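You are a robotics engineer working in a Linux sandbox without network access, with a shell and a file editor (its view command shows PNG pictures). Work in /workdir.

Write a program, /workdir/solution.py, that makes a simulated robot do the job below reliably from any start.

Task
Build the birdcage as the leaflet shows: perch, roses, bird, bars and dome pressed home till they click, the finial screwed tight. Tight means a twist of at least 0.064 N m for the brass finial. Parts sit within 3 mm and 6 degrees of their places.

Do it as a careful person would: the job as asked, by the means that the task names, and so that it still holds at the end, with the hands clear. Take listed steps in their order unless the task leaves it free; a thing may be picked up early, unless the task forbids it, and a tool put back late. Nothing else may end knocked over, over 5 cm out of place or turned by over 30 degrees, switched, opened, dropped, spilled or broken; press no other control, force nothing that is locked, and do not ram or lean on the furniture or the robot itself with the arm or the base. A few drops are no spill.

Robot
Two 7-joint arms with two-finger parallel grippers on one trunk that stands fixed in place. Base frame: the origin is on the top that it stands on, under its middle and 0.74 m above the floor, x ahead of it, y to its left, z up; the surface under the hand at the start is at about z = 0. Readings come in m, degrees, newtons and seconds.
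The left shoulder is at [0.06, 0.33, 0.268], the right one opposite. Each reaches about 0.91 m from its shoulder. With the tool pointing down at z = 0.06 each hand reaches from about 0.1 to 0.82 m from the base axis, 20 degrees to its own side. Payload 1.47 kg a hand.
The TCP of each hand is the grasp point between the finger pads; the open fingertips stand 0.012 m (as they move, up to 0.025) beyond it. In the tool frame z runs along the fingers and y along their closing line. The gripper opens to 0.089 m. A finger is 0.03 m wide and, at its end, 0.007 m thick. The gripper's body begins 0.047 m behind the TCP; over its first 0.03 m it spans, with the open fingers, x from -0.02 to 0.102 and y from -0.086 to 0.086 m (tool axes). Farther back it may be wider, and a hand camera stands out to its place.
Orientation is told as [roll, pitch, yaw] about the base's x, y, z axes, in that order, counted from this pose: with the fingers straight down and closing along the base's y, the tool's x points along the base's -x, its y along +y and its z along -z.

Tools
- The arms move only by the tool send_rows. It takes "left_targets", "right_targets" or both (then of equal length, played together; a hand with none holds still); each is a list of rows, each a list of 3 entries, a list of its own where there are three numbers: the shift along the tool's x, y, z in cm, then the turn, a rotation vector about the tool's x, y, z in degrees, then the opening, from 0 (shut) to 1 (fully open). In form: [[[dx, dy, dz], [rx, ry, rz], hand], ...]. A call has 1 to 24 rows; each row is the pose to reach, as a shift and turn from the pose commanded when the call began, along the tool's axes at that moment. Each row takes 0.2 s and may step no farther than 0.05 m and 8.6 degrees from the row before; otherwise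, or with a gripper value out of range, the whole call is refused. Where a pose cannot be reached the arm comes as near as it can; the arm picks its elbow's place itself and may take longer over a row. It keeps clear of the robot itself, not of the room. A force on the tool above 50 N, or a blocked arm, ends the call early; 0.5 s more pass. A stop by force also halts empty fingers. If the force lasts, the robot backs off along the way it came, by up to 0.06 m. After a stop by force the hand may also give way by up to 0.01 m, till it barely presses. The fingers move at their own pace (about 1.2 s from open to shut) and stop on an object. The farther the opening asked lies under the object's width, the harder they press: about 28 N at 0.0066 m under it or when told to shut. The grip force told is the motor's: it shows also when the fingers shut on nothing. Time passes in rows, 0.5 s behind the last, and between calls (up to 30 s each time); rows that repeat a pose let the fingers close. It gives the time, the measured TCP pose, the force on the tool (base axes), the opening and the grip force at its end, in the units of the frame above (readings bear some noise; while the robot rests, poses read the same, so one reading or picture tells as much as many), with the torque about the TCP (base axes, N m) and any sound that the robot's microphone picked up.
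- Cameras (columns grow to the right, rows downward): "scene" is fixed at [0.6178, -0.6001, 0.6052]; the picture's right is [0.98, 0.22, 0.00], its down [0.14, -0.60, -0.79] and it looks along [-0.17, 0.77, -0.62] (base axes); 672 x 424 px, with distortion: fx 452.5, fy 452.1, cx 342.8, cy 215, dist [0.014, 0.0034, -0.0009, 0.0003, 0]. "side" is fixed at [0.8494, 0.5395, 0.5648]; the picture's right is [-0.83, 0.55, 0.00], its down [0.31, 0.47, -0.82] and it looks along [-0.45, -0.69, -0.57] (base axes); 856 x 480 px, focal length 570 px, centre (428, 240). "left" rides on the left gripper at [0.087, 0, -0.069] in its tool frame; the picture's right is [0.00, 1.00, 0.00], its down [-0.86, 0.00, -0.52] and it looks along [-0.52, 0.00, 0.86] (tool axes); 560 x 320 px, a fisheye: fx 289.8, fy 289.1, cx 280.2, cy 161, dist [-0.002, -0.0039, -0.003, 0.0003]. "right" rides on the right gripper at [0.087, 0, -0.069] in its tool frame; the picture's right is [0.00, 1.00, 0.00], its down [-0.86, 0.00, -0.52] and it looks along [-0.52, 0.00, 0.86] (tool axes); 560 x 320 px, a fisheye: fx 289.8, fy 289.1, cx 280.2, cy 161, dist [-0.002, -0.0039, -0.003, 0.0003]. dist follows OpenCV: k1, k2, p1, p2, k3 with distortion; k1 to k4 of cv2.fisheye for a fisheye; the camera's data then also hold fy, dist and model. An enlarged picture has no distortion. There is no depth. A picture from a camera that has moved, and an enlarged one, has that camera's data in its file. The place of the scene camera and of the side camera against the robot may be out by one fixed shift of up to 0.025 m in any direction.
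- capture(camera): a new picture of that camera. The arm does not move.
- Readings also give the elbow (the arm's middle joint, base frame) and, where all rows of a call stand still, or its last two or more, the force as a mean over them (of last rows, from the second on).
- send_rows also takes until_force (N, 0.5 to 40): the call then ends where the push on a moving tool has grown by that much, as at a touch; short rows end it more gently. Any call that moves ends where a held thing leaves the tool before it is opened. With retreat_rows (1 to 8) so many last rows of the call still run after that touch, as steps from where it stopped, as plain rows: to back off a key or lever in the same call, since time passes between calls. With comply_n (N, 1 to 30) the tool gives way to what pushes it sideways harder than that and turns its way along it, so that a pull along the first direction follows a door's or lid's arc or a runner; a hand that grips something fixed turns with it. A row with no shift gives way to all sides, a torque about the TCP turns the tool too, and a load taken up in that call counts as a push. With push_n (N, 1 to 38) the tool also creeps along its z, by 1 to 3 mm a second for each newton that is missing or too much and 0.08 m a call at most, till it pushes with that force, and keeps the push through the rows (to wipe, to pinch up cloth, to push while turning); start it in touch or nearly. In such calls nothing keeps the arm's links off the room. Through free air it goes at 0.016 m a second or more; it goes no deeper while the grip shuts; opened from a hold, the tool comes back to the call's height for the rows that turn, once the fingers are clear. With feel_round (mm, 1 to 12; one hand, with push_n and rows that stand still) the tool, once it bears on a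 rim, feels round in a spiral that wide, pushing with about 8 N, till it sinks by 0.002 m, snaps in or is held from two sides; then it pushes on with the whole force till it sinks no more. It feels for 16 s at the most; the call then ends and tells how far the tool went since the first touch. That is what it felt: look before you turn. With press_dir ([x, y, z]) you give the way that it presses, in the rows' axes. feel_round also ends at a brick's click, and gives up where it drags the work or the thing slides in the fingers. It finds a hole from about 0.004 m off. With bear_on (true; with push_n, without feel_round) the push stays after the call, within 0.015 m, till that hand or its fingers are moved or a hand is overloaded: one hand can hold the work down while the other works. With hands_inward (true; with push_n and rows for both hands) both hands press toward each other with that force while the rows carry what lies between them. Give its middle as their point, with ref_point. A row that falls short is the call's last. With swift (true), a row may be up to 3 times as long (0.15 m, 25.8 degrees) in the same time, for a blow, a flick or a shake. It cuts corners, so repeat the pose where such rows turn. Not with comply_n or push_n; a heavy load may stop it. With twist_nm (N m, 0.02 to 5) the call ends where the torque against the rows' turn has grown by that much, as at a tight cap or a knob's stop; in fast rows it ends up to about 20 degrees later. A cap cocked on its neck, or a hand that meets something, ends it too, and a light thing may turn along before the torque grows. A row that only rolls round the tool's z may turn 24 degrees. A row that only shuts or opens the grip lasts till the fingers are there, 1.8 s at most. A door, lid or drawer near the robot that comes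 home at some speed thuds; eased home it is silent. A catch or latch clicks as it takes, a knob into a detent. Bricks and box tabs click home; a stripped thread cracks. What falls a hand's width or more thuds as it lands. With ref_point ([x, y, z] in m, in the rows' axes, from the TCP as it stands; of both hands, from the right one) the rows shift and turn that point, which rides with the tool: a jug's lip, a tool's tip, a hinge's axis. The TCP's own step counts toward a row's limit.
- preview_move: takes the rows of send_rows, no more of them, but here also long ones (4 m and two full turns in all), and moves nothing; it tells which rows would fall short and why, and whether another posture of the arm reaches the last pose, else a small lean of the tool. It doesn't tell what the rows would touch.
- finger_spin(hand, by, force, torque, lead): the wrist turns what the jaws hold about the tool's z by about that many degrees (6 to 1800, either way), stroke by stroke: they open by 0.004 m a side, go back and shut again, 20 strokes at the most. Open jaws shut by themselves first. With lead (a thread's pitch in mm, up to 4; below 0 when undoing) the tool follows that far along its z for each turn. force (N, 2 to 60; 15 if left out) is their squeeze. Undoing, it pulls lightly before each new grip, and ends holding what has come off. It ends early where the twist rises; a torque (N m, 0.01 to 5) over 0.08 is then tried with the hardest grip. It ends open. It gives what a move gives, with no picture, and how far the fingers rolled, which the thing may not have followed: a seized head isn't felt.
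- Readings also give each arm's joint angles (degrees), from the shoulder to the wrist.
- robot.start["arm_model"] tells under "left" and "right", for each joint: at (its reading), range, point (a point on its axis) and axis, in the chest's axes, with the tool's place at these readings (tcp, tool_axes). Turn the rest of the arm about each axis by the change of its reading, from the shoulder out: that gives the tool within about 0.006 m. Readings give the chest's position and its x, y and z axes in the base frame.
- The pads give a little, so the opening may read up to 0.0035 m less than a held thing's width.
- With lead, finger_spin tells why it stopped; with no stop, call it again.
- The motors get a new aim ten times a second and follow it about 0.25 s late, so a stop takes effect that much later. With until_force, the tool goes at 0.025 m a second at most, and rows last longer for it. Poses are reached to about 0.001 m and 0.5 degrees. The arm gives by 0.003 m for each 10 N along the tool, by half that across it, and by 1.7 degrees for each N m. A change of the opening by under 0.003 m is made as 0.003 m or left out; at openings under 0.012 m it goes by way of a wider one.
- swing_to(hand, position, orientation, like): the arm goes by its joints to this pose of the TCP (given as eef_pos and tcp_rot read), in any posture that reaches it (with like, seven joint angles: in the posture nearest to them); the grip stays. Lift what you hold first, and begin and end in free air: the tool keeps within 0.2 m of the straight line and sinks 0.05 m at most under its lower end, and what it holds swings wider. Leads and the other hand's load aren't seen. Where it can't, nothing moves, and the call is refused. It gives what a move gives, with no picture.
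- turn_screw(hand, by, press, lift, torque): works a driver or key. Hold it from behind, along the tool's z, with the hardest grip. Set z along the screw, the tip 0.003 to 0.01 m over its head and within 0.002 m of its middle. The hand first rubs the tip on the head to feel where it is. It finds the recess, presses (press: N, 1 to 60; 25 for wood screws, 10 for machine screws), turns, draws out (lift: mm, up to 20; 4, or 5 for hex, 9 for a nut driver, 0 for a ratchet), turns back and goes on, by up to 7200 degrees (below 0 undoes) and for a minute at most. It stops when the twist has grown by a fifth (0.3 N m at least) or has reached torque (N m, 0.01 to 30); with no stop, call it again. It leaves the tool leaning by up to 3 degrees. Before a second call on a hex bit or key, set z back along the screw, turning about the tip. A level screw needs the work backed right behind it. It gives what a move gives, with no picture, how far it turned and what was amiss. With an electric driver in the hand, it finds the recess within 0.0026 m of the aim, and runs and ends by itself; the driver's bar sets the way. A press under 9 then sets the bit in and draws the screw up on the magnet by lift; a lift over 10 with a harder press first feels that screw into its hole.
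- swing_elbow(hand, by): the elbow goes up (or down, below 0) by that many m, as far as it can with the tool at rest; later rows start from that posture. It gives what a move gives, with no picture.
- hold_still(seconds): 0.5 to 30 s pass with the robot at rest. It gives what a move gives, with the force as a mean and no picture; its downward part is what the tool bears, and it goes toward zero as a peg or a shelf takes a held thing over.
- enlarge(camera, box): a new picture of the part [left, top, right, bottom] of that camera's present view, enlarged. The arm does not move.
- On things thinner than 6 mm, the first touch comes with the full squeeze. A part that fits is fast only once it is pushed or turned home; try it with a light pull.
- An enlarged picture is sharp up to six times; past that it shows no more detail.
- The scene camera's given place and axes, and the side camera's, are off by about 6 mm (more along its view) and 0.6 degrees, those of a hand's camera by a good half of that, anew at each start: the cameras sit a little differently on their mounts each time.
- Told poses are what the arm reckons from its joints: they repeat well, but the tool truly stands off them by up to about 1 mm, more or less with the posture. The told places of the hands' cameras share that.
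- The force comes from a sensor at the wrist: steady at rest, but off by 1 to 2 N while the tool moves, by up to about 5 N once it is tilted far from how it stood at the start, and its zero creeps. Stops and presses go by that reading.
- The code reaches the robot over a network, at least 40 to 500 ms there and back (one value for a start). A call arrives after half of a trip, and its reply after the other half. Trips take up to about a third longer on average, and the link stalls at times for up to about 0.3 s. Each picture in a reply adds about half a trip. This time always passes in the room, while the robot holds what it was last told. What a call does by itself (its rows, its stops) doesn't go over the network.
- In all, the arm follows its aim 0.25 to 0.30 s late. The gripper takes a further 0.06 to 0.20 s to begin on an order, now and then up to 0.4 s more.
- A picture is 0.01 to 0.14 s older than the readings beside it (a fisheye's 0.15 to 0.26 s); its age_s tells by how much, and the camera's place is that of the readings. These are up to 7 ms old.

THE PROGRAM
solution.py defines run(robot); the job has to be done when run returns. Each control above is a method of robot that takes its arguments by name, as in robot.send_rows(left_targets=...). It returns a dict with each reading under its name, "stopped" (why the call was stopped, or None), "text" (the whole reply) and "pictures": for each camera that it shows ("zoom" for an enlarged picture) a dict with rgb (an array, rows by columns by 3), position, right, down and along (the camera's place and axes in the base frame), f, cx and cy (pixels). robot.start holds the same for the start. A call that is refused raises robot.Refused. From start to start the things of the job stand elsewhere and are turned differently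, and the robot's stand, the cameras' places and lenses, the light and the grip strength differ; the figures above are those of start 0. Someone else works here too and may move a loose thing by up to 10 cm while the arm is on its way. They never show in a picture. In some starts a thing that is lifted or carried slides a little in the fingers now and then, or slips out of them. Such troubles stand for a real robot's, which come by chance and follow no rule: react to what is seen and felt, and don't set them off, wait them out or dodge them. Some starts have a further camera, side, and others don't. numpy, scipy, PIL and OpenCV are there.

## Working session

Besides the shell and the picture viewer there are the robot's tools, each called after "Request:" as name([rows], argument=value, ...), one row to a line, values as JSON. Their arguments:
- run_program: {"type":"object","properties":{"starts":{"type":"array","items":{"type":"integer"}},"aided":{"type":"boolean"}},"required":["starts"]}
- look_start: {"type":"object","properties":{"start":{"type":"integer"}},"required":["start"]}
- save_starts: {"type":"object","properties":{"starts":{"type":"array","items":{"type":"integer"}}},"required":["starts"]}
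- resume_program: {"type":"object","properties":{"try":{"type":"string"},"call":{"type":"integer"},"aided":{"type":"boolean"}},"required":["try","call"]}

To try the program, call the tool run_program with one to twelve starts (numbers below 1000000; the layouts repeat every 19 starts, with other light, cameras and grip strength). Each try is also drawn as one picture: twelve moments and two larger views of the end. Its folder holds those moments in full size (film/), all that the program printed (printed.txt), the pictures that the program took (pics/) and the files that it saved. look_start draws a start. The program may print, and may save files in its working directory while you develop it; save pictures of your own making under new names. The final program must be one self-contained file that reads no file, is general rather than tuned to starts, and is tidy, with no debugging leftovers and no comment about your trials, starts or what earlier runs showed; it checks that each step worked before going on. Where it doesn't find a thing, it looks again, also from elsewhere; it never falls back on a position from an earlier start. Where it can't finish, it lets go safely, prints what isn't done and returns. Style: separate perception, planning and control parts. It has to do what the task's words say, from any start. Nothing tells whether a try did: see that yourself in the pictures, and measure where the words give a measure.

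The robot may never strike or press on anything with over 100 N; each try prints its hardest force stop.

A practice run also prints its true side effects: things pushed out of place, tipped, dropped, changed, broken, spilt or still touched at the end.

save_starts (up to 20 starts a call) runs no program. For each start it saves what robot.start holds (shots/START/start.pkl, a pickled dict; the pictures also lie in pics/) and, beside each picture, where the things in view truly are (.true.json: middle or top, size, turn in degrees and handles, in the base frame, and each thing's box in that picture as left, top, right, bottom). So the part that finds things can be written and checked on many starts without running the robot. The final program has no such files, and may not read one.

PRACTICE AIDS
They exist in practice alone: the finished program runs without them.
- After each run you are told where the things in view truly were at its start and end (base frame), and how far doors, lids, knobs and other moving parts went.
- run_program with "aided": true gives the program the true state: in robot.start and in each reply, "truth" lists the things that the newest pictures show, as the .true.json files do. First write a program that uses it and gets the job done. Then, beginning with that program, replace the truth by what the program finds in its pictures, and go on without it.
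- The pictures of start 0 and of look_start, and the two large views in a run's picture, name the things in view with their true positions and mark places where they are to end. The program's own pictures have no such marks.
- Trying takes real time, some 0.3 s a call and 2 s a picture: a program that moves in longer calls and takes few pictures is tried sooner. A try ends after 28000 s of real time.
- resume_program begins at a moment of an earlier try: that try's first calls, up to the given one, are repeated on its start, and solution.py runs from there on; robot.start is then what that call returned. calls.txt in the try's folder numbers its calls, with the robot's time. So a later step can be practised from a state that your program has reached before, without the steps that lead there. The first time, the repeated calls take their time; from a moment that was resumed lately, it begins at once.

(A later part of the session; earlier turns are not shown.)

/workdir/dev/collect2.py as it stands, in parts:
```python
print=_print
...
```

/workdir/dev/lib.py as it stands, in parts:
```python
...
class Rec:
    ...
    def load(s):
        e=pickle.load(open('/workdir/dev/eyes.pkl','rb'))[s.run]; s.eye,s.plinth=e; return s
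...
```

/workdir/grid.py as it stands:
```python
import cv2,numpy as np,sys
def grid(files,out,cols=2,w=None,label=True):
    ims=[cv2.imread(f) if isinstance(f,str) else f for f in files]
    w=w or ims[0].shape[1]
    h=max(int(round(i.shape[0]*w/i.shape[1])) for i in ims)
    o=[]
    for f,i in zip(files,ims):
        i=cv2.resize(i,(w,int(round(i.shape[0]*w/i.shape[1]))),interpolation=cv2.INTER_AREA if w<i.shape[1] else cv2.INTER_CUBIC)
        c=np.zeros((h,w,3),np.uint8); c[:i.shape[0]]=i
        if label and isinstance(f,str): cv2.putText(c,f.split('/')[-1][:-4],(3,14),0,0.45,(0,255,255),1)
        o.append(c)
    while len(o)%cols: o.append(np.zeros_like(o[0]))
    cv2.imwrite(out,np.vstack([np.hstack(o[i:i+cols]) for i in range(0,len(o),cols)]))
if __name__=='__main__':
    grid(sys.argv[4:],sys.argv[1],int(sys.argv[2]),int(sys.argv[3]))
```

```bash
cd /workdir; cat src/e_planning.py
```

```text
# ======================================================================================================
# Planning, part 1: the arms, the room they have, and the ways to hold each part
# ======================================================================================================

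NO_WAY = float('inf')
STAND_OFF = 45 * MM       # a hand comes in straight along its fingers from this far
EASY_POSTURES = np.radians([(50, 0, -25, 100, 0, 75, 0), (80, 0, -55, 100, 0, 75, 0), (20, 0, 5, 100, 0, 75, 0)])
LINK_RADIUS = 0.05


class Arm:
    """The kinematics of one arm; side is 1 for the left one and -1 for the right one."""

    def __init__(self, model, chest, side):
        self.side = side
        self.zero = np.radians(model['at'])
        self.low, self.high = np.radians(model['range']).T + np.radians([[6], [-6]])
        self.points, self.axes = carry(chest, model['point']), np.array(model['axis']) @ chest[:3, :3].T
        self.tool = chest @ pose(axes(model['tool_axes'][2], np.array(model['tool_axes'][0])), model['tcp'])
        self.shoulder = self.points[1]

    def forward(self, joints):
        """The tool's pose, and a point on each joint's axis and that axis."""
        rotation, shift, points, directions = np.eye(3), ORIGIN, np.zeros((7, 3)), np.zeros((7, 3))
        for index, turned in enumerate(joints - self.zero):
            points[index], directions[index] = rotation @ self.points[index] + shift, rotation @ self.axes[index]
            rotation = rotation @ cv2.Rodrigues(self.axes[index] * turned)[0]
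            shift = points[index] - rotation @ self.points[index]
        return pose(rotation, shift) @ self.tool, points, directions

    def solve(self, tool, joints, wrap=False):
        """Joint angles near the given ones that reach this pose, or None; with wrap the wrist may roll right round."""
        for _ in range(40):
            reached, points, directions = self.forward(joints)
            error = twist_to(reached, tool) * (1, 1, 1, 0.3, 0.3, 0.3)
            size = np.linalg.norm(error)
            if size < 0.3 * MM:
                return joints if self.low[6] <= joints[6] <= self.high[6] else None
            slopes = np.vstack([np.cross(directions, reached[:3, 3] - points).T, 0.3 * directions.T])
            joints = joints + slopes.T @ np.linalg.solve(slopes @ slopes.T + 1e-4 * np.eye(6), error * min(1, 0.15 / size))
            roll = (joints[6] + np.pi) % (2 * np.pi) - np.pi if wrap else joints[6]
            joints = np.r_[np.clip(joints, self.low, self.high)[:6], roll]
        return None

    def rolled_towards(self, tool, joints):
        """These joint angles, with the last one set to bring the tool's x axis nearest to that of the pose."""
        wanted = self.forward(joints)[0][:3, :3].T @ tool[:3, 0]
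        sense = np.sign(self.axes[6] @ self.tool[:3, 2])
        return np.r_[joints[:6], joints[6] + sense * np.radians(bearing(wanted))]

    def balls(self, joints):
        """The centres of balls that together make up the arm's links."""
        tool, points, directions = self.forward(joints)
        shoulder, wrist = points[1] - self.side * 0.085 * directions[1], points[5] + self.side * 0.045 * directions[5]
        corners = [shoulder, points[3], wrist, points[5], backed(tool, 0.2)[:3, 3]]
        return np.vstack([np.linspace(a, b, count) for a, b, count in zip(corners, corners[1:], (6, 6, 2, 3))])

    def strain(self, joints):
        room = np.minimum(joints - self.low, self.high - joints)
        return 0.3 * np.sum((joints - EASY_POSTURES[0]) ** 2 * (1, 1, 1, 1, 1, 1, 0.1)) + np.sum(np.maximum(0.3 - room, 0)) * 5


def box_gap(boxes, points):
    """The least distance between any of the boxes and any of the points."""
    if not len(points):
        return 1.0
    outside = np.maximum(np.maximum(boxes[:, None, 0] - points, points - boxes[:, None, 1]), 0)
    return np.sqrt(np.einsum('ijk,ijk->ij', outside, outside).min())


def crowding(gap, wanted=12 * MM):
    """The cost of passing this near to something."""
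    return max(wanted / gap - 1, 0) if gap > wanted / 16 else NO_WAY


class Room:
    """What a hand has to keep clear of: the surfaces, the leaflet, the things and further points."""

    def __init__(self, scene, besides=(), further=()):
        self.scene = scene
        (foot, low, high), (board, half) = scene.leaflet, scene.board
        leaflet = block((0, low, 0), (0, high, LEAFLET_HEIGHT), 6 * MM)
        leaflet[:, 0] = foot - leaflet[:, 2] / LEAFLET_SLOPE
        rim = carry(board, block((*-half, BOARD_HEIGHT), (*half, BOARD_HEIGHT), 6 * MM))
        self.rim = rim[scene.beyond_board(rim[:, :2]) > -MM]
        clouds = [thing.cloud for thing in scene.things() if not any(thing is other for other in besides)]
        self.cloud = thinned(np.vstack([leaflet, *clouds, *further]), 2.5 * MM)
        self.tree = cKDTree(self.cloud)

    def height(self, points):
        """How far the lowest of these points is above the table or the board."""
        return np.min(points[:, 2] - np.maximum(self.scene.surface(points[:, :2]), self.scene.unknown_below))

    def floor_gap(self, tool, opening):
        return self.height(carry(tool, np.vstack(gripper_solids(opening))))

    def gripper_gap(self, tool, opening):
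        local = carry(inverse(tool), self.cloud)
        boxes = gripper_boxes(opening)
        near = np.all((local > boxes.min((0, 1)) - 0.03) & (local < boxes.max((0, 1)) + 0.03), axis=1)
        return min(box_gap(boxes, local[near]), 0.03)

    def gap(self, points, most=0.1):
        return min(self.tree.query(points, distance_upper_bound=most)[0].min(), most)

    def links_gap(self, arm, joints):
        balls = arm.balls(joints)
        return min(self.gap(balls), self.height(balls)) - LINK_RADIUS

    def sight_cost(self, point, camera):
        """The cost of the things that stand in the way of looking at a point."""
        way = np.linspace(point, camera, 40)
        return 3 * max(0.0, 1 - self.gap(way[way[:, 2] > point[2] + 0.018]) / 0.012)


@dataclass(frozen=True, eq=False)
class Grasp:
    tool: np.ndarray      # the tool's pose in the frame of the part
    width: float
    cost: float
    fits: bool            # whether the part can be fitted when it is held so


def pinches(point, approach, closing, width, overlaps, offsets=(0,), cost=0.0, fits=False):
    """Grasps with the fingertips so many mm past a point and the fingers' middle so many mm beside it.

    The first overlap and the first offset are the best ones. The camera may be on either side.
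    """
    approach = unit(approach)
    across = unit(np.cross(closing, approach))
    for (i, overlap), (j, offset), side in itertools.product(enumerate(overlaps), enumerate(offsets), (1, -1)):
        centre = (np.array(point) + overlap * approach + offset * across) * MM - fingertips(width * MM) * approach
        yield Grasp(pose(axes(approach, side * across), centre), width * MM, cost + 0.5 * i + 0.4 * j, fits)


def leaning(point, width, overlaps, offsets, leans, cost=0.0):
    """Grasps across a part's z axis from its +x side, leaning by these angles towards its top."""
    return [grasp for lean in leans
            for grasp in pinches(point, turn(Y, -lean) @ -X, Y, width, overlaps, offsets, cost + abs(lean) / 40)]


def rolled(grasps, angles):
    return [replace(grasp, tool=pose(turn(Z, angle)) @ grasp.tool) for grasp in grasps for angle in angles]


TAIL = turn(Y, -32)
GRASPS = {
    perch: [*pinches((0, 0, 37), -Z, Y, 14, (14,), (0, 6), fits=True),
            *leaning((0, 0, 1.4), 18, (6, 3.5), (-6, 0, -11), (0, 20, -20)),
            *leaning((0, 0, -5), 8, (6, 4), (-12,), (0,), cost=2)],
    rose: [*pinches((0, 0, 6), -Z, Y, 31.7, (4,), (0, 4, 7, 10), fits=True),
           *pinches((0, 0, -6), Z, Y, 3.8, (4,), cost=1), *leaning((0, 0, -6), 3.8, (4,), (-12.5,), (0,), cost=2)],
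    bird: [*pinches((3, 0, 14.5), -Z, Y, 22, (5.5,), (0, -6, 6), fits=True),
           *rolled(leaning((0, 0, -5), 3.8, (7, 4), (-12.3,), (0,)), range(0, 360, 15)),
           *(grasp for side in (1, -1) for lean in (0, 20, -20) for grasp in pinches(
               (20, 0, 20) + 6 * TAIL[:, 0], TAIL @ turn(Z, lean) @ (side * Y), side * TAIL[:, 2], 4, (5,), (-12.5,), 3))],
    bar: [*pinches((0, 0, 96), -Z, Y, 12, (10,), fits=True),
          *leaning((0, 0, 48), 6, (3.5,), (0, -12, 12, -22), (0,))],
    ring: [*pinches((50.6, 0, 4.5), -Z, X, 19.8, (3.5,), fits=True)],
    dome: [*pinches((0, 0, 56), -Z, Y, 22, (5,), (0, 6), fits=True)],
    finial: [*pinches((0, 0, 7.5), -Z, Y, 24, (4.5,), (0, 3), fits=True),
             *leaning((0, 0, 7.5), 24, (4,), (0, 8, -8), range(-75, 76, 15))],
}

# How the fingertips press on a part that is in its seat: their pose in its frame and their opening.
PRESSES = {
    perch: [*pinches((0, 0, 41), -Z, Y, 0, (0,))],
    rose: [*pinches((0, 0, 13), -Z, Y, 4, (0,))],
    bird: [*pinches((2.5, 0, 23.2), -Z, X, 0, (0,))],
    bar: [*pinches((0, 0, 100), -Z, Y, 5.9, (0,))],
    ring: [*pinches((52, 0, 9), -Z, X, 0, (0,))],
    dome: [*pinches((0, 0, 62), -Z, Y, 8, (0,))],
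}


# ======================================================================================================
# Planning, part 2: choosing hands, grasps, places and routes
# ======================================================================================================

@dataclass
class Pick:
    hand: 'Hand'
    grasp: Grasp
    tool: np.ndarray
    opening: float        # of the fingers while they come in


def cheapest(options, further_cost):
    """Of (cost, option) pairs, the least total cost with the further one, and its option (or None)."""
    best = NO_WAY, None
    for cost, option in sorted(options, key=lambda pair: pair[0]):
        if cost >= best[0] - 0.3:
            break
        cost += further_cost(option)
        if cost < best[0]:
            best = cost, option
    return best


def tilt_cost(tool):
    return (angle_between(tool[:3, 2], -Z) / 30) ** 2


def camera_aimed(hand, point, distance, along, fingers):
    """The tool pose at which a hand's camera looks along a direction at a point, with the fingers to one side."""
    down = axes(along, fingers)[:, 0]
    return pose(axes(along, np.cross(down, along)), point - distance * unit(along)) @ inverse(hand.eye)


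class Planner:
    def __init__(self, scene, hands):
        self.scene, self.hands = scene, hands

    def other(self, hand):
        return self.hands[self.hands[0] is hand]

    def room_for(self, hand, besides=()):
        """The room that a hand has, with the other one where it now is."""
        other = self.other(hand)
        links = other.arm.balls(other.joints)[6:, None] + ellipsoid(ORIGIN, LINK_RADIUS, count=60)
        further = [links.reshape(-1, 3), carry(other.pose, np.vstack(gripper_solids(other.opening)))]
        if other.load:
            further.append(carry(other.pose, other.load.cloud))
        return Room(self.scene, besides, further)

    def posture(self, hand, tool, room):
        """The cost of reaching a pose and the joint angles for it."""
        best = NO_WAY, None
        for easy in EASY_POSTURES:
            joints = hand.arm.solve(tool, hand.arm.rolled_towards(tool, easy), wrap=True)
            if joints is not None:
                cramp = crowding(room.links_gap(hand.arm, joints), 15 * MM)
                best = min(best, (hand.arm.strain(joints) + cramp, joints), key=lambda pair: pair[0])
                if cramp == 0:
                    break
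        return best

    def stance(self, hand, tool, openings, room, watched=None):
        """The cost of coming in to a pose and working there with these openings, with a point in sight."""
        if min(room.floor_gap(tool, opening) for opening in openings) < 1.2 * MM:
            return NO_WAY
        cost = crowding(room.gripper_gap(tool, max(openings)))
        for distance in (0.02, STAND_OFF) if cost < NO_WAY else ():
            cost = max(cost, crowding(room.gripper_gap(backed(tool, distance), max(openings))))
        if cost == NO_WAY:
            return NO_WAY
        strain, joints = self.posture(hand, backed(tool, STAND_OFF), room)
        if joints is None or hand.arm.solve(tool, joints) is None:
            return NO_WAY
        if watched is not None:
            cost += room.sight_cost(watched, (backed(tool, STAND_OFF) @ hand.eye)[:3, 3])
        return cost + strain

    def viewpoint(self, hand, thing, unlike=None):
        """A pose from which a hand's camera sees a thing well, from another side than from the pose unlike."""
        room, point = Room(self.scene, [thing]), thing.middle
        options = [(2 * rise + (0 if unlike is None else 3 * max(0, heading(yaw) @ -unlike[:3, 0] - 0.2)),
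                    fingers_down((*point[:2], thing.cloud[:, 2].max() + rise), yaw))
                   for rise in (0.11, 0.16, 0.23) for yaw in range(0, 360, 30)]
        return cheapest(options, lambda tool: crowding(min(room.gripper_gap(tool, hand.opening), 0.03), 0.03)
                        + room.sight_cost(point, (tool @ hand.eye)[:3, 3]) + self.posture(hand, tool, room)[0])[1]

    def seating(self, hand, kind, grip, goal, opening):
        """The cost of fitting a part that has the pose grip in a hand, and the best of the goal's like poses."""
        room = Room(self.scene, [self.scene.plinth])
        options = [(tilt_cost(place @ inverse(grip)), place) for place in kind.alike(goal)]
        return cheapest(options, lambda place: self.stance(hand, place @ inverse(grip), [opening], room, goal[:3, 3]))

    def pressing(self, hand, kind, goal):
        """The pose and the opening with which a hand presses on a part in its seat."""
        room = Room(self.scene, self.scene.things() if kind is ring else [self.scene.plinth])
        options = [(0, (place @ press.tool, press.width)) for place in kind.alike(goal) for press in PRESSES[kind]]
        return cheapest(options, lambda option: self.stance(hand, option[0], [option[1] + 4 * MM], room))[1]

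    def picking(self, thing, hands, sequel):
        """The best way to pick a thing up; sequel(hand, grasp) gives the cost of going on from there."""
        room, sequel = Room(self.scene, [thing]), functools.lru_cache(maxsize=None)(sequel)
        options = []
        for place, grasp in itertools.product(thing.kind.alike(thing.place), GRASPS[thing.kind]):
            tool = place @ grasp.tool
            if tool[2, 2] < -0.3:
                cost = grasp.cost + tilt_cost(tool) + 8 * tool[2, 1] ** 2
                options += [(cost + extra + max(0, -8 * hand.arm.side * tool[1, 3]),
                             Pick(hand, grasp, tool, round(grasp.width + 2 * slack * MM, 4)))
                            for hand in hands for slack, extra in ((6, 0), (4, 0.5), (2.5, 1.5))]

        def cost_of(pick):
            cost = self.stance(pick.hand, pick.tool, [pick.grasp.width, pick.opening], room, thing.middle)
            return cost + (sequel(pick.hand, pick.grasp) if cost < NO_WAY else 0)

        return cheapest(options, cost_of)[1]

    def handover(self, giver, kind, grip, opening):
        """The cost of handing a part over, and the giver's pose for it and the other hand's Pick."""
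        taker, room, options = self.other(giver), Room(self.scene), []
        giver_cloud = np.vstack(gripper_solids(opening))
        for place, grasp in itertools.product(kind.alike(grip, 45), GRASPS[kind]):
            local, spread_to = place @ grasp.tool, round(grasp.width + 12 * MM, 4)
            cramp = crowding(box_gap(gripper_boxes(spread_to), carry(inverse(local), giver_cloud)), 6 * MM)
            if not grasp.fits or cramp == NO_WAY:
                continue
            meeting = pose(axes(Z - local[:3, 2], Z + local[:3, 2] + X / 100), place[:3, 3])
            for height, yaw, lean in itertools.product((0.1, 0.17, 0.28), (0, 30, -30), (0, -25)):
                tool = pose(turn(Z, yaw) @ turn(Y, lean) @ axes(-giver.arm.side * Y, -Z), (0.46, 0, height)) @ inverse(meeting)
                options.append((grasp.cost + cramp + 5 * height + (abs(yaw) + abs(lean)) / 60,
                                (tool, Pick(taker, grasp, tool @ local, spread_to))))

        def cost_of(option):
            tool, pick = option
            cost = self.stance(giver, tool, [opening + 12 * MM], room)
            cost += crowding(room.gap(carry(tool @ grip, kind.shape.cloud)), 0.03) if cost < NO_WAY else 0
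            return cost + (self.stance(taker, pick.tool, [pick.opening], room) if cost < NO_WAY else 0)

        return cheapest(options, cost_of)

    def free_spots(self, room, count=3):
        """The places on the board that lie farthest from everything."""
        spots = cells_of(TABLE)[::5, ::5].reshape(-1, 2)
        spots = spots[(self.scene.beyond_board(spots) < -0.04) & (np.abs(spots[:, 1]) < 0.3)]
        free = room.tree.query(np.insert(spots, 2, 0.03, axis=1))[0] + 0.1 * spots[:, 0]
        for _ in range(count):
            spot = spots[np.argmax(free)]
            free[np.linalg.norm(spots - spot, axis=1) < 0.08] = 0
            yield np.r_[spot, BOARD_HEIGHT]

    def setting_down(self, hand, kind, grip, opening, besides=()):
        """The cost of setting a part down in a free spot, as nearly upright as may be, and its pose there."""
        room, options = Room(self.scene, besides), []
        for spot, (up, lift) in itertools.product(self.free_spots(room), kind.rests):
            rest = resting(kind, up, 0)
            for place in kind.alike(rest) if lift == 0 else ():
                for yaw in range(0, 360, 30) if (place @ inverse(grip))[2, 2] < -0.3 and abs(up[2]) < 1 else (0,):
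                    there = pose(turn(Z, yaw), spot) @ place
                    options.append((angle_between(up, Z) / 5 + tilt_cost(there @ inverse(grip)), there))
        return cheapest(options, lambda place: self.stance(hand, place @ inverse(grip), [opening, opening + 8 * MM], room))

    def gauging(self, hand):
        """Three poses in which a hand shows the foot of its load to the other one's camera, and that hand's pose."""
        room, watcher, side = Room(self.scene), self.other(hand), hand.arm.side
        foot = carry(hand.load.place, -hand.load.kind.peg / 2 * Z)
        options = []
        for x, y, height, yaw in itertools.product((0.47, 0.52, 0.42), (0, 0.08, -0.08), (0.09, 0.15, 0.24, 0.3), (0, 20, -20)):
            point, lean = np.array([x, y, height]), turn(Z, yaw) @ turn(X, -25 * side)
            shown = [pose(lean @ turn(Z, side * roll) @ FINGERS_DOWN, point) @ pose(position=-foot[2] * Z) for roll in (40, 140, 240)]
            options.append((4 * height + 3 * abs(y) + abs(yaw) / 60,
                            (point, shown, camera_aimed(watcher, point, 0.2, lean @ (side * Y), Z))))

        def cost_of(option):
            point, shown, watching = option
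            along = (watching @ watcher.eye)[:3, 2]
            behind = np.linspace(point - 0.2 * along, point + along * (point[2] - BOARD_HEIGHT) / -along[2], 50)
            cost = min(crowding(room.gap(behind), 0.025), 2) + crowding(room.gap(point[None]), 0.04)
            for who, tool in [(watcher, watching)] + [(hand, tool) for tool in shown]:
                if cost < NO_WAY:
                    cost += crowding(room.gripper_gap(tool, who.opening), 0.025) + self.posture(who, tool, room)[0] / 2
            return cost

        return cheapest(options, cost_of)[1]

    def passable(self, hand, start, end, room):
        """Whether the arm, the gripper and the load keep clear of everything on the way between two postures."""
        for joints in np.linspace(start, end, int(np.abs((end - start) * (3, 3, 3, 3, 2, 2, 1)).max() / 0.1) + 2):
            tool = hand.arm.forward(joints)[0]
            gaps = [room.gripper_gap(tool, hand.opening), room.floor_gap(tool, hand.opening)]
            if hand.load:
                cloud = carry(tool, hand.load.cloud)
                gaps += [room.gap(cloud, 0.03), room.height(cloud)]
            if min(gaps) < 15 * MM or room.links_gap(hand.arm, joints) < MM:
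                return False
        return True

    def routes(self, hand, tool, room):
        """Ways to a pose, shortest first: a straight rise, a swing to a posture, and a straight drop."""
        lifts = (0, 0.04, 0.09, 0.15, 0.22)
        starts = {rise: hand.arm.solve(shifted(hand.pose, rise * Z), hand.joints) for rise in lifts}
        ends = {drop: self.posture(hand, shifted(tool, drop * Z), room)[1] for drop in lifts}
        for rise, drop in sorted(itertools.product(lifts, lifts), key=sum):
            start, end = starts[rise], ends[drop]
            if start is not None and end is not None and self.passable(hand, start, end, room):
                yield rise, end, drop
```

```bash
cd /workdir; cat src/f_control.py; cat dev/lib.py; cat dev/t7.py; cat dev/collect2.py
```

```text
# ======================================================================================================
# Control: moving, feeling and looking with one hand
# ======================================================================================================

NOMINAL_EYE = pose(axes((-0.517, 0, 0.856), Y), (0.087, 0, -0.068))


class Mishap(Exception):
    """A step didn't work out."""


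class Link:
    """The robot, its latest readings and what it has heard."""

    def __init__(self, robot):
        self.robot, self.readings, self.clicks = robot, robot.start, 0

    def call(self, name, **arguments):
        try:
            reply = getattr(self.robot, name)(**arguments)
        except self.robot.Refused as refusal:
            raise Mishap(f'{name} was refused: {refusal}') from refusal
        if 'left_eef_pos' in reply:
            self.readings = reply
        self.clicks += any(line.startswith('heard') and ('snap' in line or 'click' in line)
                           for line in reply['text'].splitlines())
        return reply


class Hand:
    def __init__(self, link, name):
        self.link, self.name = link, name
        start = link.robot.start
        chest = pose(np.array(start['chest axes']).T, start['chest position'])
        self.arm = Arm(start['arm_model'][name], chest, 1 if name == 'left' else -1)
        self.aim = self.pose          # the pose last commanded, which the rows count from
        self.asked = self.opening     # the opening last commanded
        self.eye = NOMINAL_EYE        # the camera's pose in the tool's frame
        self.lens = self.cast = None
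        self.load = None              # the thing in the fingers, with its place told in the tool's frame
        self.idle_force = np.zeros(3)

    def reading(self, name):
        return self.link.readings[f'{self.name}_{name}']

    @property
    def pose(self):
        turned = Rotation.from_euler('xyz', self.reading('tcp_rot'), degrees=True).as_matrix()
        return pose(turned @ FINGERS_DOWN, self.reading('eef_pos'))

    @property
    def joints(self):
        return np.radians(self.reading('joint angles'))

    @property
    def opening(self):
        return round(max(self.reading('grip_width'), 0), 3)

    @property
    def push(self):
        """The force on the tool beyond that in free air."""
        return self.reading('ft_force') - self.idle_force

    def holds(self):
        return self.reading('grip_width') > self.asked + 1.2 * MM

    def check_load(self):
        if self.load and not self.holds():
            lost, self.load = self.load, None
            raise Mishap(f'the {lost.kind.name} slipped out of the fingers')

    def send(self, poses, **options):
        rows = []
        for target in poses:
            twist = twist_to(np.eye(4), inverse(self.aim) @ target)
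            rows.append([(100 * twist[:3]).tolist(), np.degrees(twist[3:]).tolist(), float(self.asked / FULL_OPENING)])
        return self.link.call('send_rows', **{f'{self.name}_targets': rows}, **options)

    def move(self, target, step=0.025, guard=None, rest=0):
        """Goes straight to a pose. With a guard force it stops at a touch, and tells whether it did."""
        twist = twist_to(self.aim, target)
        count = int(max(np.linalg.norm(twist[:3]) / step, np.degrees(np.linalg.norm(twist[3:])) / 6)) + 1
        poses = [between(self.aim, target, (index + 1) / count) for index in range(count)] + [target] * rest
        for first in range(0, len(poses), 24):
            rows = poses[first:first + 24]
            stopped = self.send(rows, **({'until_force': guard} if guard else {}))['stopped']
            if stopped:
                way = rows[-1][:3, 3] - self.aim[:3, 3]
                share = (self.pose[:3, 3] - self.aim[:3, 3]) @ way / (way @ way + 1e-12)
                self.aim = between(self.aim, rows[-1], share) if guard else self.pose
                self.check_load()
                if not guard:
                    raise Mishap(f'the {self.name} hand was stopped: {stopped}')
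                return True
            self.aim = rows[-1]
        self.check_load()
        return False

    def shift(self, shift, **options):
        return self.move(shifted(self.aim, shift), **options)

    def swing(self, tool, joints):
        angles = Rotation.from_matrix(tool[:3, :3] @ FINGERS_DOWN).as_euler('xyz', degrees=True)
        stopped = self.link.call('swing_to', hand=self.name, position=tool[:3, 3].tolist(), orientation=angles.tolist(),
                                 like=np.degrees(joints).tolist())['stopped']
        self.aim = self.pose if stopped else tool
        self.check_load()
        if stopped:
            raise Mishap(f'the {self.name} arm was stopped: {stopped}')

    def settle(self, target, point=ORIGIN, tolerance=0.25 * MM):
        """Goes to a pose and nudges the tool till this point of it stands in its place; the joints stick a little."""
        self.move(target, rest=1)
        for _ in range(7):
            error = carry(target, point) - carry(self.pose, point)
            if np.linalg.norm(error * (1, 1, 0.4)) < tolerance:
                break
            self.shift(0.8 * error, rest=1)
        note('settle', _, (carry(target, point) - carry(self.pose, point)) / MM)
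        self.idle_force = np.array(self.reading('ft_force'))

    def grip(self, opening):
        self.asked = float(np.clip(opening, 0, FULL_OPENING))
        self.send([self.aim])

    def let_go(self, slack=5 * MM):
        self.load = None
        self.grip(self.opening + 2 * slack)

    def press(self, most_force, lowest):
        """Pushes straight down, step by step, till a click, a force or a height. Tells whether it clicked."""
        line, clicks = self.pose, self.link.clicks
        inward = unit((self.arm.shoulder - line[:3, 3]) * (1, 1, 0))
        for _ in range(45):
            if self.link.clicks > clicks or self.push[2] > most_force or self.pose[2, 3] < lowest:
                break
            # Under load the arm yields away from its shoulder; each step makes up for that.
            step = 0.6 * twist_to(self.pose, line)
            step[:3] += 0.15 * MM * self.push + 0.5 * MM * inward * (self.push[2] > 2)
            step[2] = -MM
            self.move(twisted(self.aim, step, self.aim[:3, 3]), rest=1)
            note('press', self.push, twist_to(line, self.pose) * np.r_[[1000] * 3, [57.3] * 3])
        self.move(self.pose, step=2 * MM)
        return self.link.clicks > clicks

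    def view(self, reply):
        data = next(iter(reply['pictures'].values()))
        if self.cast is None:
            self.cast = board_hue(data['rgb'])
        picture = Picture(data, self.cast)
        view = View(picture, self.pose @ self.eye, np.zeros(picture.size[::-1], np.uint8))
        return view.behind(gripper_solids(self.opening)[:8], self.pose, 0.5 * MM)

    def look(self):
        """The whole picture of this hand's camera, taken once the arms are at rest."""
        self.link.call('hold_still', seconds=0.5)
        view = self.view(self.link.call('capture', camera=self.name))
        self.lens = view.picture
        return view

    def enlarge(self, centre, half):
        half = np.clip(half, self.lens.size[0] / 12, self.lens.size[1] / 2 - 1)
        centre = np.clip(centre, half, self.lens.size - half)
        return self.view(self.link.call('enlarge', camera=self.name, box=np.r_[centre - half, centre + half].tolist()))

    def look_at(self, point, size):
        """An enlarged picture of what lies round a point, taken once the arms are at rest."""
        self.link.call('hold_still', seconds=0.5)
        local = carry(inverse(self.pose @ self.eye), point)
        return self.enlarge(self.lens.project(local[None])[0], self.lens.focal[0] * size / 2 / np.linalg.norm(local))
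import pickle,glob,sys,time
sys.path.insert(0,'/workdir')
from grid import grid
import os
def note(*a,**k): pass
for _f in sorted(glob.glob('/workdir/src/*.py')):
    if os.path.basename(_f)[0]<=os.environ.get('UPTO','z'): exec(compile(open(_f).read(),_f,'exec'))
np.set_printoptions(precision=4,suppress=True,linewidth=170)
CAM0=pose(np.array([[0,1,0],[-0.856,0,-0.517],[-0.517,0,0.856]]).T,[0.087,0,-0.068]); CAM0[:3,:3]=Rotation.from_matrix(CAM0[:3,:3]).as_matrix()
def tool_of(st,h): return pose(Rotation.from_euler('xyz',st[h+'_tcp_rot'],degrees=True).as_matrix()@FINGERS_DOWN,st[h+'_eef_pos'])
class Rec:
    def __init__(s,run):
        s.run=run; s.d={t[0]:t for t in pickle.load(open(f'/workdir/runs/{run}/rec.pkl','rb'))}; s.eye={'left':CAM0,'right':CAM0}
    def load(s):
        e=pickle.load(open('/workdir/dev/eyes.pkl','rb'))[s.run]; s.eye,s.plinth=e; return s
    def bgr(s,tag): return cv2.imread(f'/workdir/runs/{s.run}/{tag}.png')
    def tool(s,tag,h=None): return tool_of(s.d[tag][2],h or s.d[tag][4])
    def truth(s,name,tag=None):
        out={}
        for t in ([s.d[tag]] if tag else s.d.values()):
            for x in t[3]:
                if name in x['name']: out[tuple(x['centre'])]=x
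        return list(out.values())
    def view(s,tag):
        _,p,st,tr,h=s.d[tag]; p=dict(p); p['rgb']=s.bgr(tag)[:,:,::-1].copy(); pic=Picture(p,board_hue(s.bgr(f'sv_{h}1' if f'sv_{h}1' in s.d else f'cal_{h}1')[:,:,::-1])); pic.bgr=s.bgr(tag)
        v=View(pic,tool_of(st,h)@s.eye[h],np.zeros(pic.bgr.shape[:2],np.uint8))
        return v.behind(gripper_solids(st[h+'_grip_width'])[:8],tool_of(st,h))
    def calibrate(s,verbose=False):
        for h in('left','right'):
            vs=[s.view(f'cal_{h}{i}') for i in range(3)]
            f=fit(PLINTH,pose(position=[0.38,0,0.028]),vs,spread((5,5,0.05),(0.2,0.2,3)),reach=0.012,camera_leeway=spread(4,0.5))
            s.eye[h]=CAM0@f.camera_error; s.plinth=f.place
            if verbose: print(s.run,h,round(f.score,2),f.place[:3,3],np.degrees(turn_vector(f.place[:3,:3])).round(2),(f.camera_error[:3,3]*1000).round(2),np.degrees(turn_vector(f.camera_error[:3,:3])).round(2))
        return s
def bright(im,g=0.7): return (255*(im/255.)**g).astype(np.uint8)
def overlay(view,items,im=None,col=(0,255,0),k=1):
    im=bright(view.picture.bgr) if im is None else im
    im=im.copy(); im[view.hidden>0]=im[view.hidden>0]//2+np.uint8([60,0,0])
    if k!=1: im=cv2.resize(im,None,fx=k,fy=k,interpolation=cv2.INTER_CUBIC)
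    for sh,pl in items:
        for u in joined(outline(sh,pl,view))[1]: cv2.circle(im,tuple(np.round(((u+0.5)*k-0.5)*16).astype(int)),12,col,-1,cv2.LINE_AA,4)
    return im
def ortho(view,O,U,V,ur,vr,s=20,step=2):
    """mm ranges; s px per mm"""
    us=np.arange(ur[0],ur[1],1/s); vs=np.arange(vr[1],vr[0],-1/s); uu,vv=np.meshgrid(us,vs)
    q=view.project(O+uu.reshape(-1,1)*MM*U+vv.reshape(-1,1)*MM*V).reshape(*uu.shape,2)
    im=bright(sampled(view.picture.bgr,q),0.6); ov=im.copy()
    for u in np.arange(np.ceil(ur[0]/step)*step,ur[1],step):
        x=int((u-ur[0])*s); cv2.line(ov,(x,0),(x,9999),(255,255,0) if round(u)%10 else (0,0,255),1)
    for v in np.arange(np.ceil(vr[0]/step)*step,vr[1],step):
        y=int((vr[1]-v)*s); cv2.line(ov,(0,y),(9999,y),(255,255,0) if round(v)%10 else (0,0,255),1)
    im=cv2.addWeighted(im,0.8,ov,0.2,0)
    for u in np.arange(np.ceil(ur[0]/10)*10,ur[1],10): cv2.putText(im,f'{u:.0f}',(int((u-ur[0])*s),12),0,0.4,(0,255,255),1)
    for v in np.arange(np.ceil(vr[0]/10)*10,vr[1],10): cv2.putText(im,f'{v:.0f}',(0,int((vr[1]-v)*s)),0,0.4,(0,255,255),1)
    return im
def lying(shape,c,hd,tilt,roll=0):
    R=turn(Z,hd)@turn(Y,tilt)@turn(Z,roll); return pose(R,np.array(c)-R@shape.middle)
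def flat(v,P,ur,vr,s,U=None):
    O=P[:3,3]; z=P[:3,2]; U=unit(np.cross(z,v.camera[:3,3]-O)) if U is None else U; return ortho(v,O,U,z,ur,vr,s)
from lib import *
ims=[]
for r in ('011_start1','011_start3','011_start5','011_start11','011_start13','011_start25','011_start9'):
    R=Rec(r).load(); vs=[R.view(f'sv_{h}{i}') for h in('left','right') for i in(0,1)]
    t0=time.time(); S=Scene(); S.read_fixtures(vs); 
    S.plinth=S.find(plinth,vs,TABLE,1,[])[0]; S.read_things(vs,{k:k.count+1 for k in (ring,dome,bird,rose,finial,perch,bar)})
    print(r,round(S.table_edge,3),np.round(S.leaflet,3),f'{time.time()-t0:.1f}s')
    for k in (plinth,ring,dome,stand,bird,rose,finial,perch,bar):
        f=[t for t in S.things() if t.kind is k]
        tr=[t['centre'] for t in R.truth(k.name if k is not ring else 'cage ring')]
        if k is bar: tr=[(0.345,s*y,0.076) for s in(1,-1) for y in(.125,.17,.215,.26)]
        if k is stand: tr=[(0.345,s*y,0.018) for s in(1,-1) for y in(.125,.17,.215,.26)]+[(0.525,y,0.018) for y in(-0.085,-0.015,0.054,0.116)]
        print('  ',k.name,' '.join(f"{t.score*100:.0f}"+('/%.0f'%(1000*min(np.linalg.norm(t.middle-x) for x in tr)) if tr else '') for t in f),end='' if k not in(stand,bar) else '\n')
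    ims.append(overlay(vs[1],[(t.kind.shape,t.place) for t in S.things()],k=1.5))
cv2.imwrite('../v/a.png',np.vstack([np.hstack(ims[i:i+2]) for i in(0,2,4)]))
print=_print
class Rec:
    def __init__(s,g): s.g=g; s.items=[]; s.n=0
    def save(s,tag,cam,r):
        p=dict(next(iter(r['pictures'].values()))); st={k:v for k,v in s.g.last.items() if k not in('pictures','text','arm_model','truth')}
        cv2.imwrite(f'{tag}.png',p.pop('rgb')[:,:,::-1]); s.items.append((tag,p,st,r.get('truth'),cam)); pickle.dump(s.items,open('rec.pkl','wb'))
    def wide(s,h,tag): s.save(tag,h,s.g.call('capture',camera=h))
    def zoom(s,h,P,size,tag,aspect=1):
        p=s.g.camera(h); u=project(p,P)[0]; a=max(size/np.linalg.norm(P-p['position'])*p['f']/2,46.7); a=min(a,159)
        u=np.clip(u,[a*aspect,a],[560-a*aspect,320-a])
        s.save(tag,h,s.g.call('enlarge',camera=h,box=[float(u[0]-a*aspect),float(u[1]-a),float(u[0]+a*aspect),float(u[1]+a)]))
def cam_pose(target,dist,along,up):
    """tool pose; camera looks along `along`, the fingers lie toward `up` in the picture"""
    al=unit(along); dn=unit(np.array(up,float)-al*(al@np.array(up,float))); r=np.cross(dn,al)
    return pose(np.array([r,dn,al]).T,np.array(target)-dist*al)@inv(CAM)

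def run(robot):
    g=Rig(robot); H={h:Hand(g,h) for h in('left','right')}; rec=Rec(g); S={'left':1,'right':-1}; O={'left':'right','right':'left'}
    tr=robot.start['truth']
    def park(h): H[h].fly(pose(rpy([0,0,90*S[h]]),[0.42,0.40*S[h],0.30]))
    def find(n): return [t for t in tr if n in t['name']]
    park('left')
    for h in('right','left'):
        for i,yaw in enumerate((40,140,240)):
            H[h].fly(pose(rpy([0,0,yaw*S[h]]),[0.38,0,0.17])); rec.zoom(h,np.array([0.38,0,0.028]),0.14,f'cal_{h}{i}')
        park(h)
    def gauge(h,name,depths,size,dist=0.2,tilt=25,lift=0):
        s=S[h]; o=O[h]; G=np.array([0.47,0,0.24]); al=np.array([0,s*np.cos(np.radians(25)),-np.sin(np.radians(25))])
        Rt=rotd(X,-s*tilt)
        for i,yaw in enumerate((40,140,240)):
            R=Rt@rpy([0,0,yaw*s]); H[h].fly(pose(R,G-R[:,2]*np.mean(depths)))
            if i==0: H[o].fly(cam_pose(G,dist,al,Z))
            for j,d in enumerate(depths): rec.zoom(o,g.T(h)[:3,3]+R[:,2]*d,size,f'g_{name}{i}{j}')
        rec.zoom(h,g.T(h)[:3,3]+R[:,2]*depths[-1],size,f'own_{name}'); rec.wide(h,f'ownw_{name}'); H[h].say('gauged')
        park(o)
    def pick(h,x,y,ztip,w,yaw,wo=None,close=0):
        T=vert(x,y,ztip,w,yaw); H[h].grip(wo or w+0.014); H[h].fly(shift(T,[0,0,max(0.06,0.2-T[2,3])])); H[h].go(T); H[h].grip(close); H[h].say('grip'); H[h].by([0,0,0.2]); return T
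    def back(h,T,w):
        H[h].fly(shift(T,[0,0,0.2])); H[h].go(shift(T,[0,0,0.012])); H[h].touch(0.016); H[h].grip(w); H[h].by([0,0,0.15])
    if find('perch')[0]['tilt']==0:
        T=pick('right',0.525,-0.085,0.048,0.014,-90); gauge('right','perch',[0.035],0.065); back('right',T,0.03)
        T=pick('right',0.345,-0.26,0.112,0.012,-90); gauge('right','bar',[0.015,0.125],0.055,0.22); back('right',T,0.026)
        T=pick('right',0.555,-0.017,0.0235,0.03,-150); gauge('right','rose',[0.025],0.055); back('right',T,0.046)
    elif find('bird')[0]['tilt']==0:
        c=find('bird')[0]['centre']
        T=pick('right',0.525,-0.015,0.034,0.022,-90); gauge('right','bird',[0.025],0.07); back('right',T,0.04)
        h='right'; A=H[h]; A.grip(0); log=[]
        for x,y,yaw in ((0.46,0.03,-150),(0.42,-0.31,-90),(0.56,-0.05,-60)):
            T=vert(x,y,0.016,0,yaw); A.fly(shift(T,[0,0,0.15])); A.go(T); F0=np.r_[g.last[h+'_ft_force'],g.last[h+'_ft_torque']]
            for d in (0.008,0.011,0.014):
                A.go(shift(T,[0,0,-d]),n=3,hold=1); A.say('press'); log.append((A.C,g.T(h),g.q(h),np.r_[g.last[h+'_ft_force'],g.last[h+'_ft_torque']]-F0))
            A.go(shift(T,[0,0,0.15]))
        pickle.dump((log,robot.start['arm_model']),open('press.pkl','wb'))
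    else:
        c=find('dome')[0]['centre']
        T=pick('left',c[0],c[1],0.071,0.022,90); gauge('left','dome',[0.02,0.06],0.11,0.24); back('left',T,0.04)
        c=find('finial')[0]['centre']
        T=pick('left',c[0],c[1],c[2]-0.0135+0.006,0.024,90); gauge('left','finial',[0.015],0.055); back('left',T,0.04); park('left')
        T=pick('right',0.475,-0.205,0.021,0.07,-90,wo=0.058,close=0.0888); gauge('right','ring',[0.02],0.14,0.26,tilt=10); g.zoom('scene',g.T('right')[:3,3],0.2,'ringhold')
        back('right',T,0.058)
```

View /workdir/start0/pics/000_scene.png

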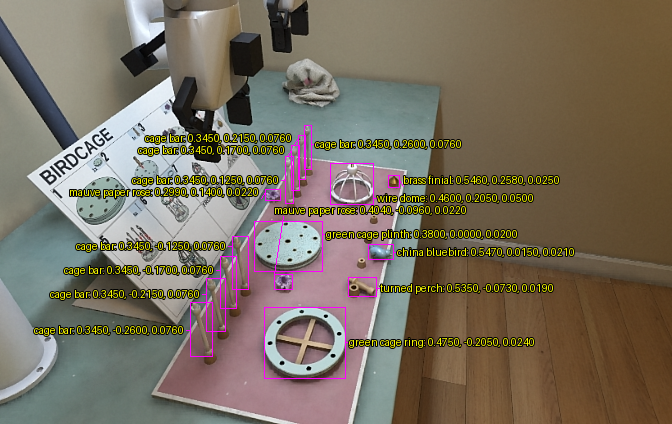

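```bash
cd /workdir; cat dump.py; ls shots/0 shots/0/pics; python3 - <<'E'
import json,glob
for s in range(19):
    seen={}
    for f in glob.glob(f'shots/{s}/**/*.true.json',recursive=True):
        d=json.load(open(f))
        if s==0 and not seen: print(str(d)[:900])
        L=d if isinstance(d,list) else d.get('things',d)
        for t in L: seen[(t['name'],tuple(round(c,3) for c in t.get('centre',t.get('middle',[0,0,0]))))]=t
    out=[]
    for (n,c),t in sorted(seen.items()):
        if 'bar' in n: continue
        out.append(f"{n.split()[-1]}({c[0]*1000:.0f},{c[1]*1000:.0f},{c[2]*1000:.0f}|{t.get('tilt')},{t.get('yaw',t.get('turn'))})")
    print(s,' '.join(out))
E
```

```text
import json,glob,pickle,sys
for s in map(int,sys.argv[1:]):
    d=pickle.load(open(f'shots/{s}/start.pkl','rb'))
    print('=====',s,list(d['pictures']),d['left_eef_pos'],d['right_eef_pos'],d['left_tcp_rot'],d['chest position'],d['pictures']['scene']['position'],d['pictures'].get('side',{}).get('position'))
    th={}
    for f in glob.glob(f'shots/{s}/pics/*.true.json'):
        for t in json.load(open(f))['things']:
            th[(t['name'],tuple(t['centre']))]=t
    bars=[]
    for k,t in sorted(th.items()):
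        if t['name']=='cage bar': bars.append(t['centre'][:2]); continue
        print('  ',t['name'],t['centre'],t['size'],t['yaw'],t['tilt'],t['foot_top_z'], {a:b for a,b in t.items() if a not in('name','centre','size','yaw','tilt','foot_top_z','box')} or '')
    print('   bars',bars)
shots/0:
pics
start.pkl

shots/0/pics:
000_left.json
000_left.png
000_left.true.json
000_right.json
000_right.png
000_right.true.json
000_scene.json
000_scene.png
000_scene.true.json
000_side.json
000_side.png
000_side.true.json
{'time_s': 0.0, 'things': [{'name': 'green cage ring', 'centre': [0.475, -0.205, 0.024], 'size': [0.122, 0.122, 0.009], 'yaw': 90.0, 'tilt': 0, 'foot_top_z': [0.019, 0.028], 'box': [333, 200, 405, 242]}, {'name': 'turned perch', 'centre': [0.535, -0.073, 0.019], 'size': [0.018, 0.018, 0.051], 'yaw': 60.0, 'tilt': 94, 'foot_top_z': [0.006, 0.033], 'box': [360, 266, 394, 280]}, {'name': 'china bluebird', 'centre': [0.547, 0.015, 0.021], 'size': [0.055, 0.022, 0.04], 'yaw': 158.0, 'tilt': 110, 'foot_top_z': [0.002, 0.041], 'box': [381, 294, 420, 321]}, {'name': 'mauve paper rose', 'centre': [0.404, -0.096, 0.022], 'size': [0.032, 0.032, 0.022], 'yaw': -78.0, 'tilt': 0, 'foot_top_z': [0.011, 0.034], 'box': [428, 228, 448, 243]}, {'name': 'mauve paper rose', 'centre': [0.299, 0.14, 0.022], 'size': [0.032, 0.032, 0.022], 'yaw': 21.0, 'tilt': 0, 'foot_top_z': [0.011, 0.034], 'box': [579, 284, 6
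0 finial(546,258,25|0,126.0) bluebird(547,15,21|110,158.0) plinth(380,0,20|0,90.0) ring(475,-205,24|0,90.0) rose(299,140,22|0,21.0) rose(404,-96,22|0,-78.0) perch(535,-73,19|94,60.0) dome(460,205,50|0,90.0)
1 finial(446,342,14|0,35.0) bluebird(610,-75,10|70,97.0) plinth(380,0,20|0,90.0) ring(475,-205,24|0,90.0) rose(478,-4,22|0,-131.0) rose(539,12,22|0,-63.0) perch(444,-120,19|94,-160.0) dome(445,162,50|0,3.0)
2 finial(464,351,14|0,-95.0) bluebird(553,-8,21|110,-157.0) plinth(380,0,20|0,90.0) ring(475,-205,24|0,90.0) rose(525,116,26|0,90.0) rose(563,181,22|0,-148.0) perch(531,-114,19|93,160.0) dome(460,205,50|0,90.0)
3 finial(513,354,14|0,-92.0) bluebird(293,53,21|110,93.0) plinth(380,0,20|0,90.0) ring(475,-205,24|0,90.0) rose(298,171,22|0,-153.0) rose(549,83,22|0,100.0) perch(475,-80,19|93,-11.0) dome(460,205,50|0,90.0)
4 finial(349,317,25|0,-28.0) bluebird(525,-12,35|0,90.0) plinth(380,0,20|0,90.0) ring(475,-205,24|0,90.0) rose(471,-99,22|0,-128.0) rose(558,87,22|0,66.0) perch(482,-34,19|93,96.0) dome(460,205,50|0,90.0)
5 finial(329,364,9|125,110.0) bluebird(486,-117,21|110,-8.0) plinth(380,0,20|0,90.0) ring(475,-205,24|0,90.0) rose(388,107,22|0,164.0) rose(554,50,22|0,-31.0) perch(432,-106,19|93,-121.0) dome(486,176,50|0,162.0)
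6 finial(480,314,25|0,-163.0) bluebird(546,-8,21|110,-59.0) plinth(380,0,20|0,90.0) ring(475,-205,24|0,90.0) rose(305,179,22|0,136.0) rose(525,54,26|0,90.0) perch(357,88,19|93,-169.0) dome(491,185,50|0,90.0)
7 finial(484,291,25|0,4.0) bluebird(481,-71,21|110,96.0) plinth(380,0,20|0,90.0) ring(475,-205,24|0,90.0) rose(486,5,22|0,115.0) rose(525,116,26|0,90.0) perch(531,-39,19|93,139.0) dome(460,205,50|0,90.0)
8 finial(444,345,14|0,-6.0) bluebird(547,62,21|110,69.0) plinth(380,0,20|0,90.0) ring(475,-205,24|0,90.0) rose(296,186,22|0,6.0) rose(482,-77,22|0,-178.0) perch(485,-27,19|93,33.0) dome(510,193,50|0,90.0)
9 finial(263,301,14|0,-122.0) bluebird(487,0,21|110,56.0) plinth(380,0,20|0,90.0) ring(475,-205,24|0,90.0) rose(300,211,22|0,-140.0) rose(490,-105,22|0,33.0) perch(557,-90,19|93,-147.0) dome(495,207,50|0,-157.0)
10 finial(544,379,14|0,-155.0) bluebird(480,-68,21|110,78.0) plinth(380,0,20|0,90.0) ring(475,-205,24|0,90.0) rose(541,213,22|0,-83.0) rose(550,114,22|0,125.0) perch(553,18,19|93,179.0) dome(460,205,50|0,90.0)
11 finial(547,259,25|0,11.0) bluebird(541,190,21|110,91.0) plinth(380,0,20|0,90.0) ring(475,-205,24|0,90.0) rose(385,98,22|0,-106.0) rose(553,56,22|0,-163.0) perch(264,-98,8|93,-8.0) dome(460,205,50|0,90.0)
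12 finial(311,275,25|0,-111.0) bluebird(463,-101,21|110,-5.0) plinth(380,0,20|0,90.0) ring(475,-205,24|0,90.0) rose(560,148,22|0,54.0) rose(564,-19,22|0,-160.0) perch(483,7,19|93,-128.0) dome(460,205,50|0,90.0)
13 finial(266,291,14|0,-179.0) bluebird(547,-30,21|110,-13.0) plinth(380,0,20|0,90.0) ring(475,-205,24|0,90.0) rose(299,181,22|0,-161.0) rose(472,-107,22|0,-126.0) perch(409,-91,19|93,162.0) dome(430,203,50|0,-62.0)
14 leaflet(166,39,133|0,91.0) finial(421,312,25|0,34.0) bluebird(532,-50,22|104,122.0) ring(475,-205,24|0,90.0) rose(562,131,22|0,153.0) rose(565,195,22|0,89.0) perch(314,-105,19|94,82.0) dome(460,205,50|0,90.0)
15 leaflet(175,-10,133|0,89.0) finial(267,273,14|0,170.0) bluebird(554,179,21|112,135.0) ring(475,-205,24|0,90.0) rose(525,54,26|0,90.0) rose(558,-97,22|0,169.0) perch(459,-91,19|93,167.0) dome(460,205,50|0,90.0)
16 finial(462,476,14|0,-26.0) bluebird(524,44,21|110,152.0) ring(475,-105,24|0,90.0) rose(387,198,22|0,-104.0) rose(559,295,22|0,-168.0) board(430,100,14|0,90.0) perch(494,-6,19|93,-92.0) dome(460,305,50|0,90.0)
17 leaflet(178,-27,133|0,90.0) finial(295,275,25|0,79.0) bluebird(537,-46,21|110,-174.0) ring(475,-205,24|0,90.0) rose(525,54,26|0,90.0) rose(550,136,22|0,56.0) perch(513,1,19|93,148.0) dome(453,151,50|0,162.0)
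18 finial(532,259,25|0,-168.0) bluebird(484,-92,21|110,80.0) plinth(380,0,20|0,90.0) ring(475,-205,24|0,90.0) rose(555,-17,22|0,-115.0) rose(560,142,22|0,-123.0) perch(525,-85,41|0,90.0) dome(424,169,50|0,-88.0)
```

```bash
cd /workdir; python3 grid.py v/a.png 2 672 shots/14/pics/000_scene.png shots/15/pics/000_scene.png shots/16/pics/000_scene.png shots/11/pics/000_scene.png
```

```text
(no output)
```

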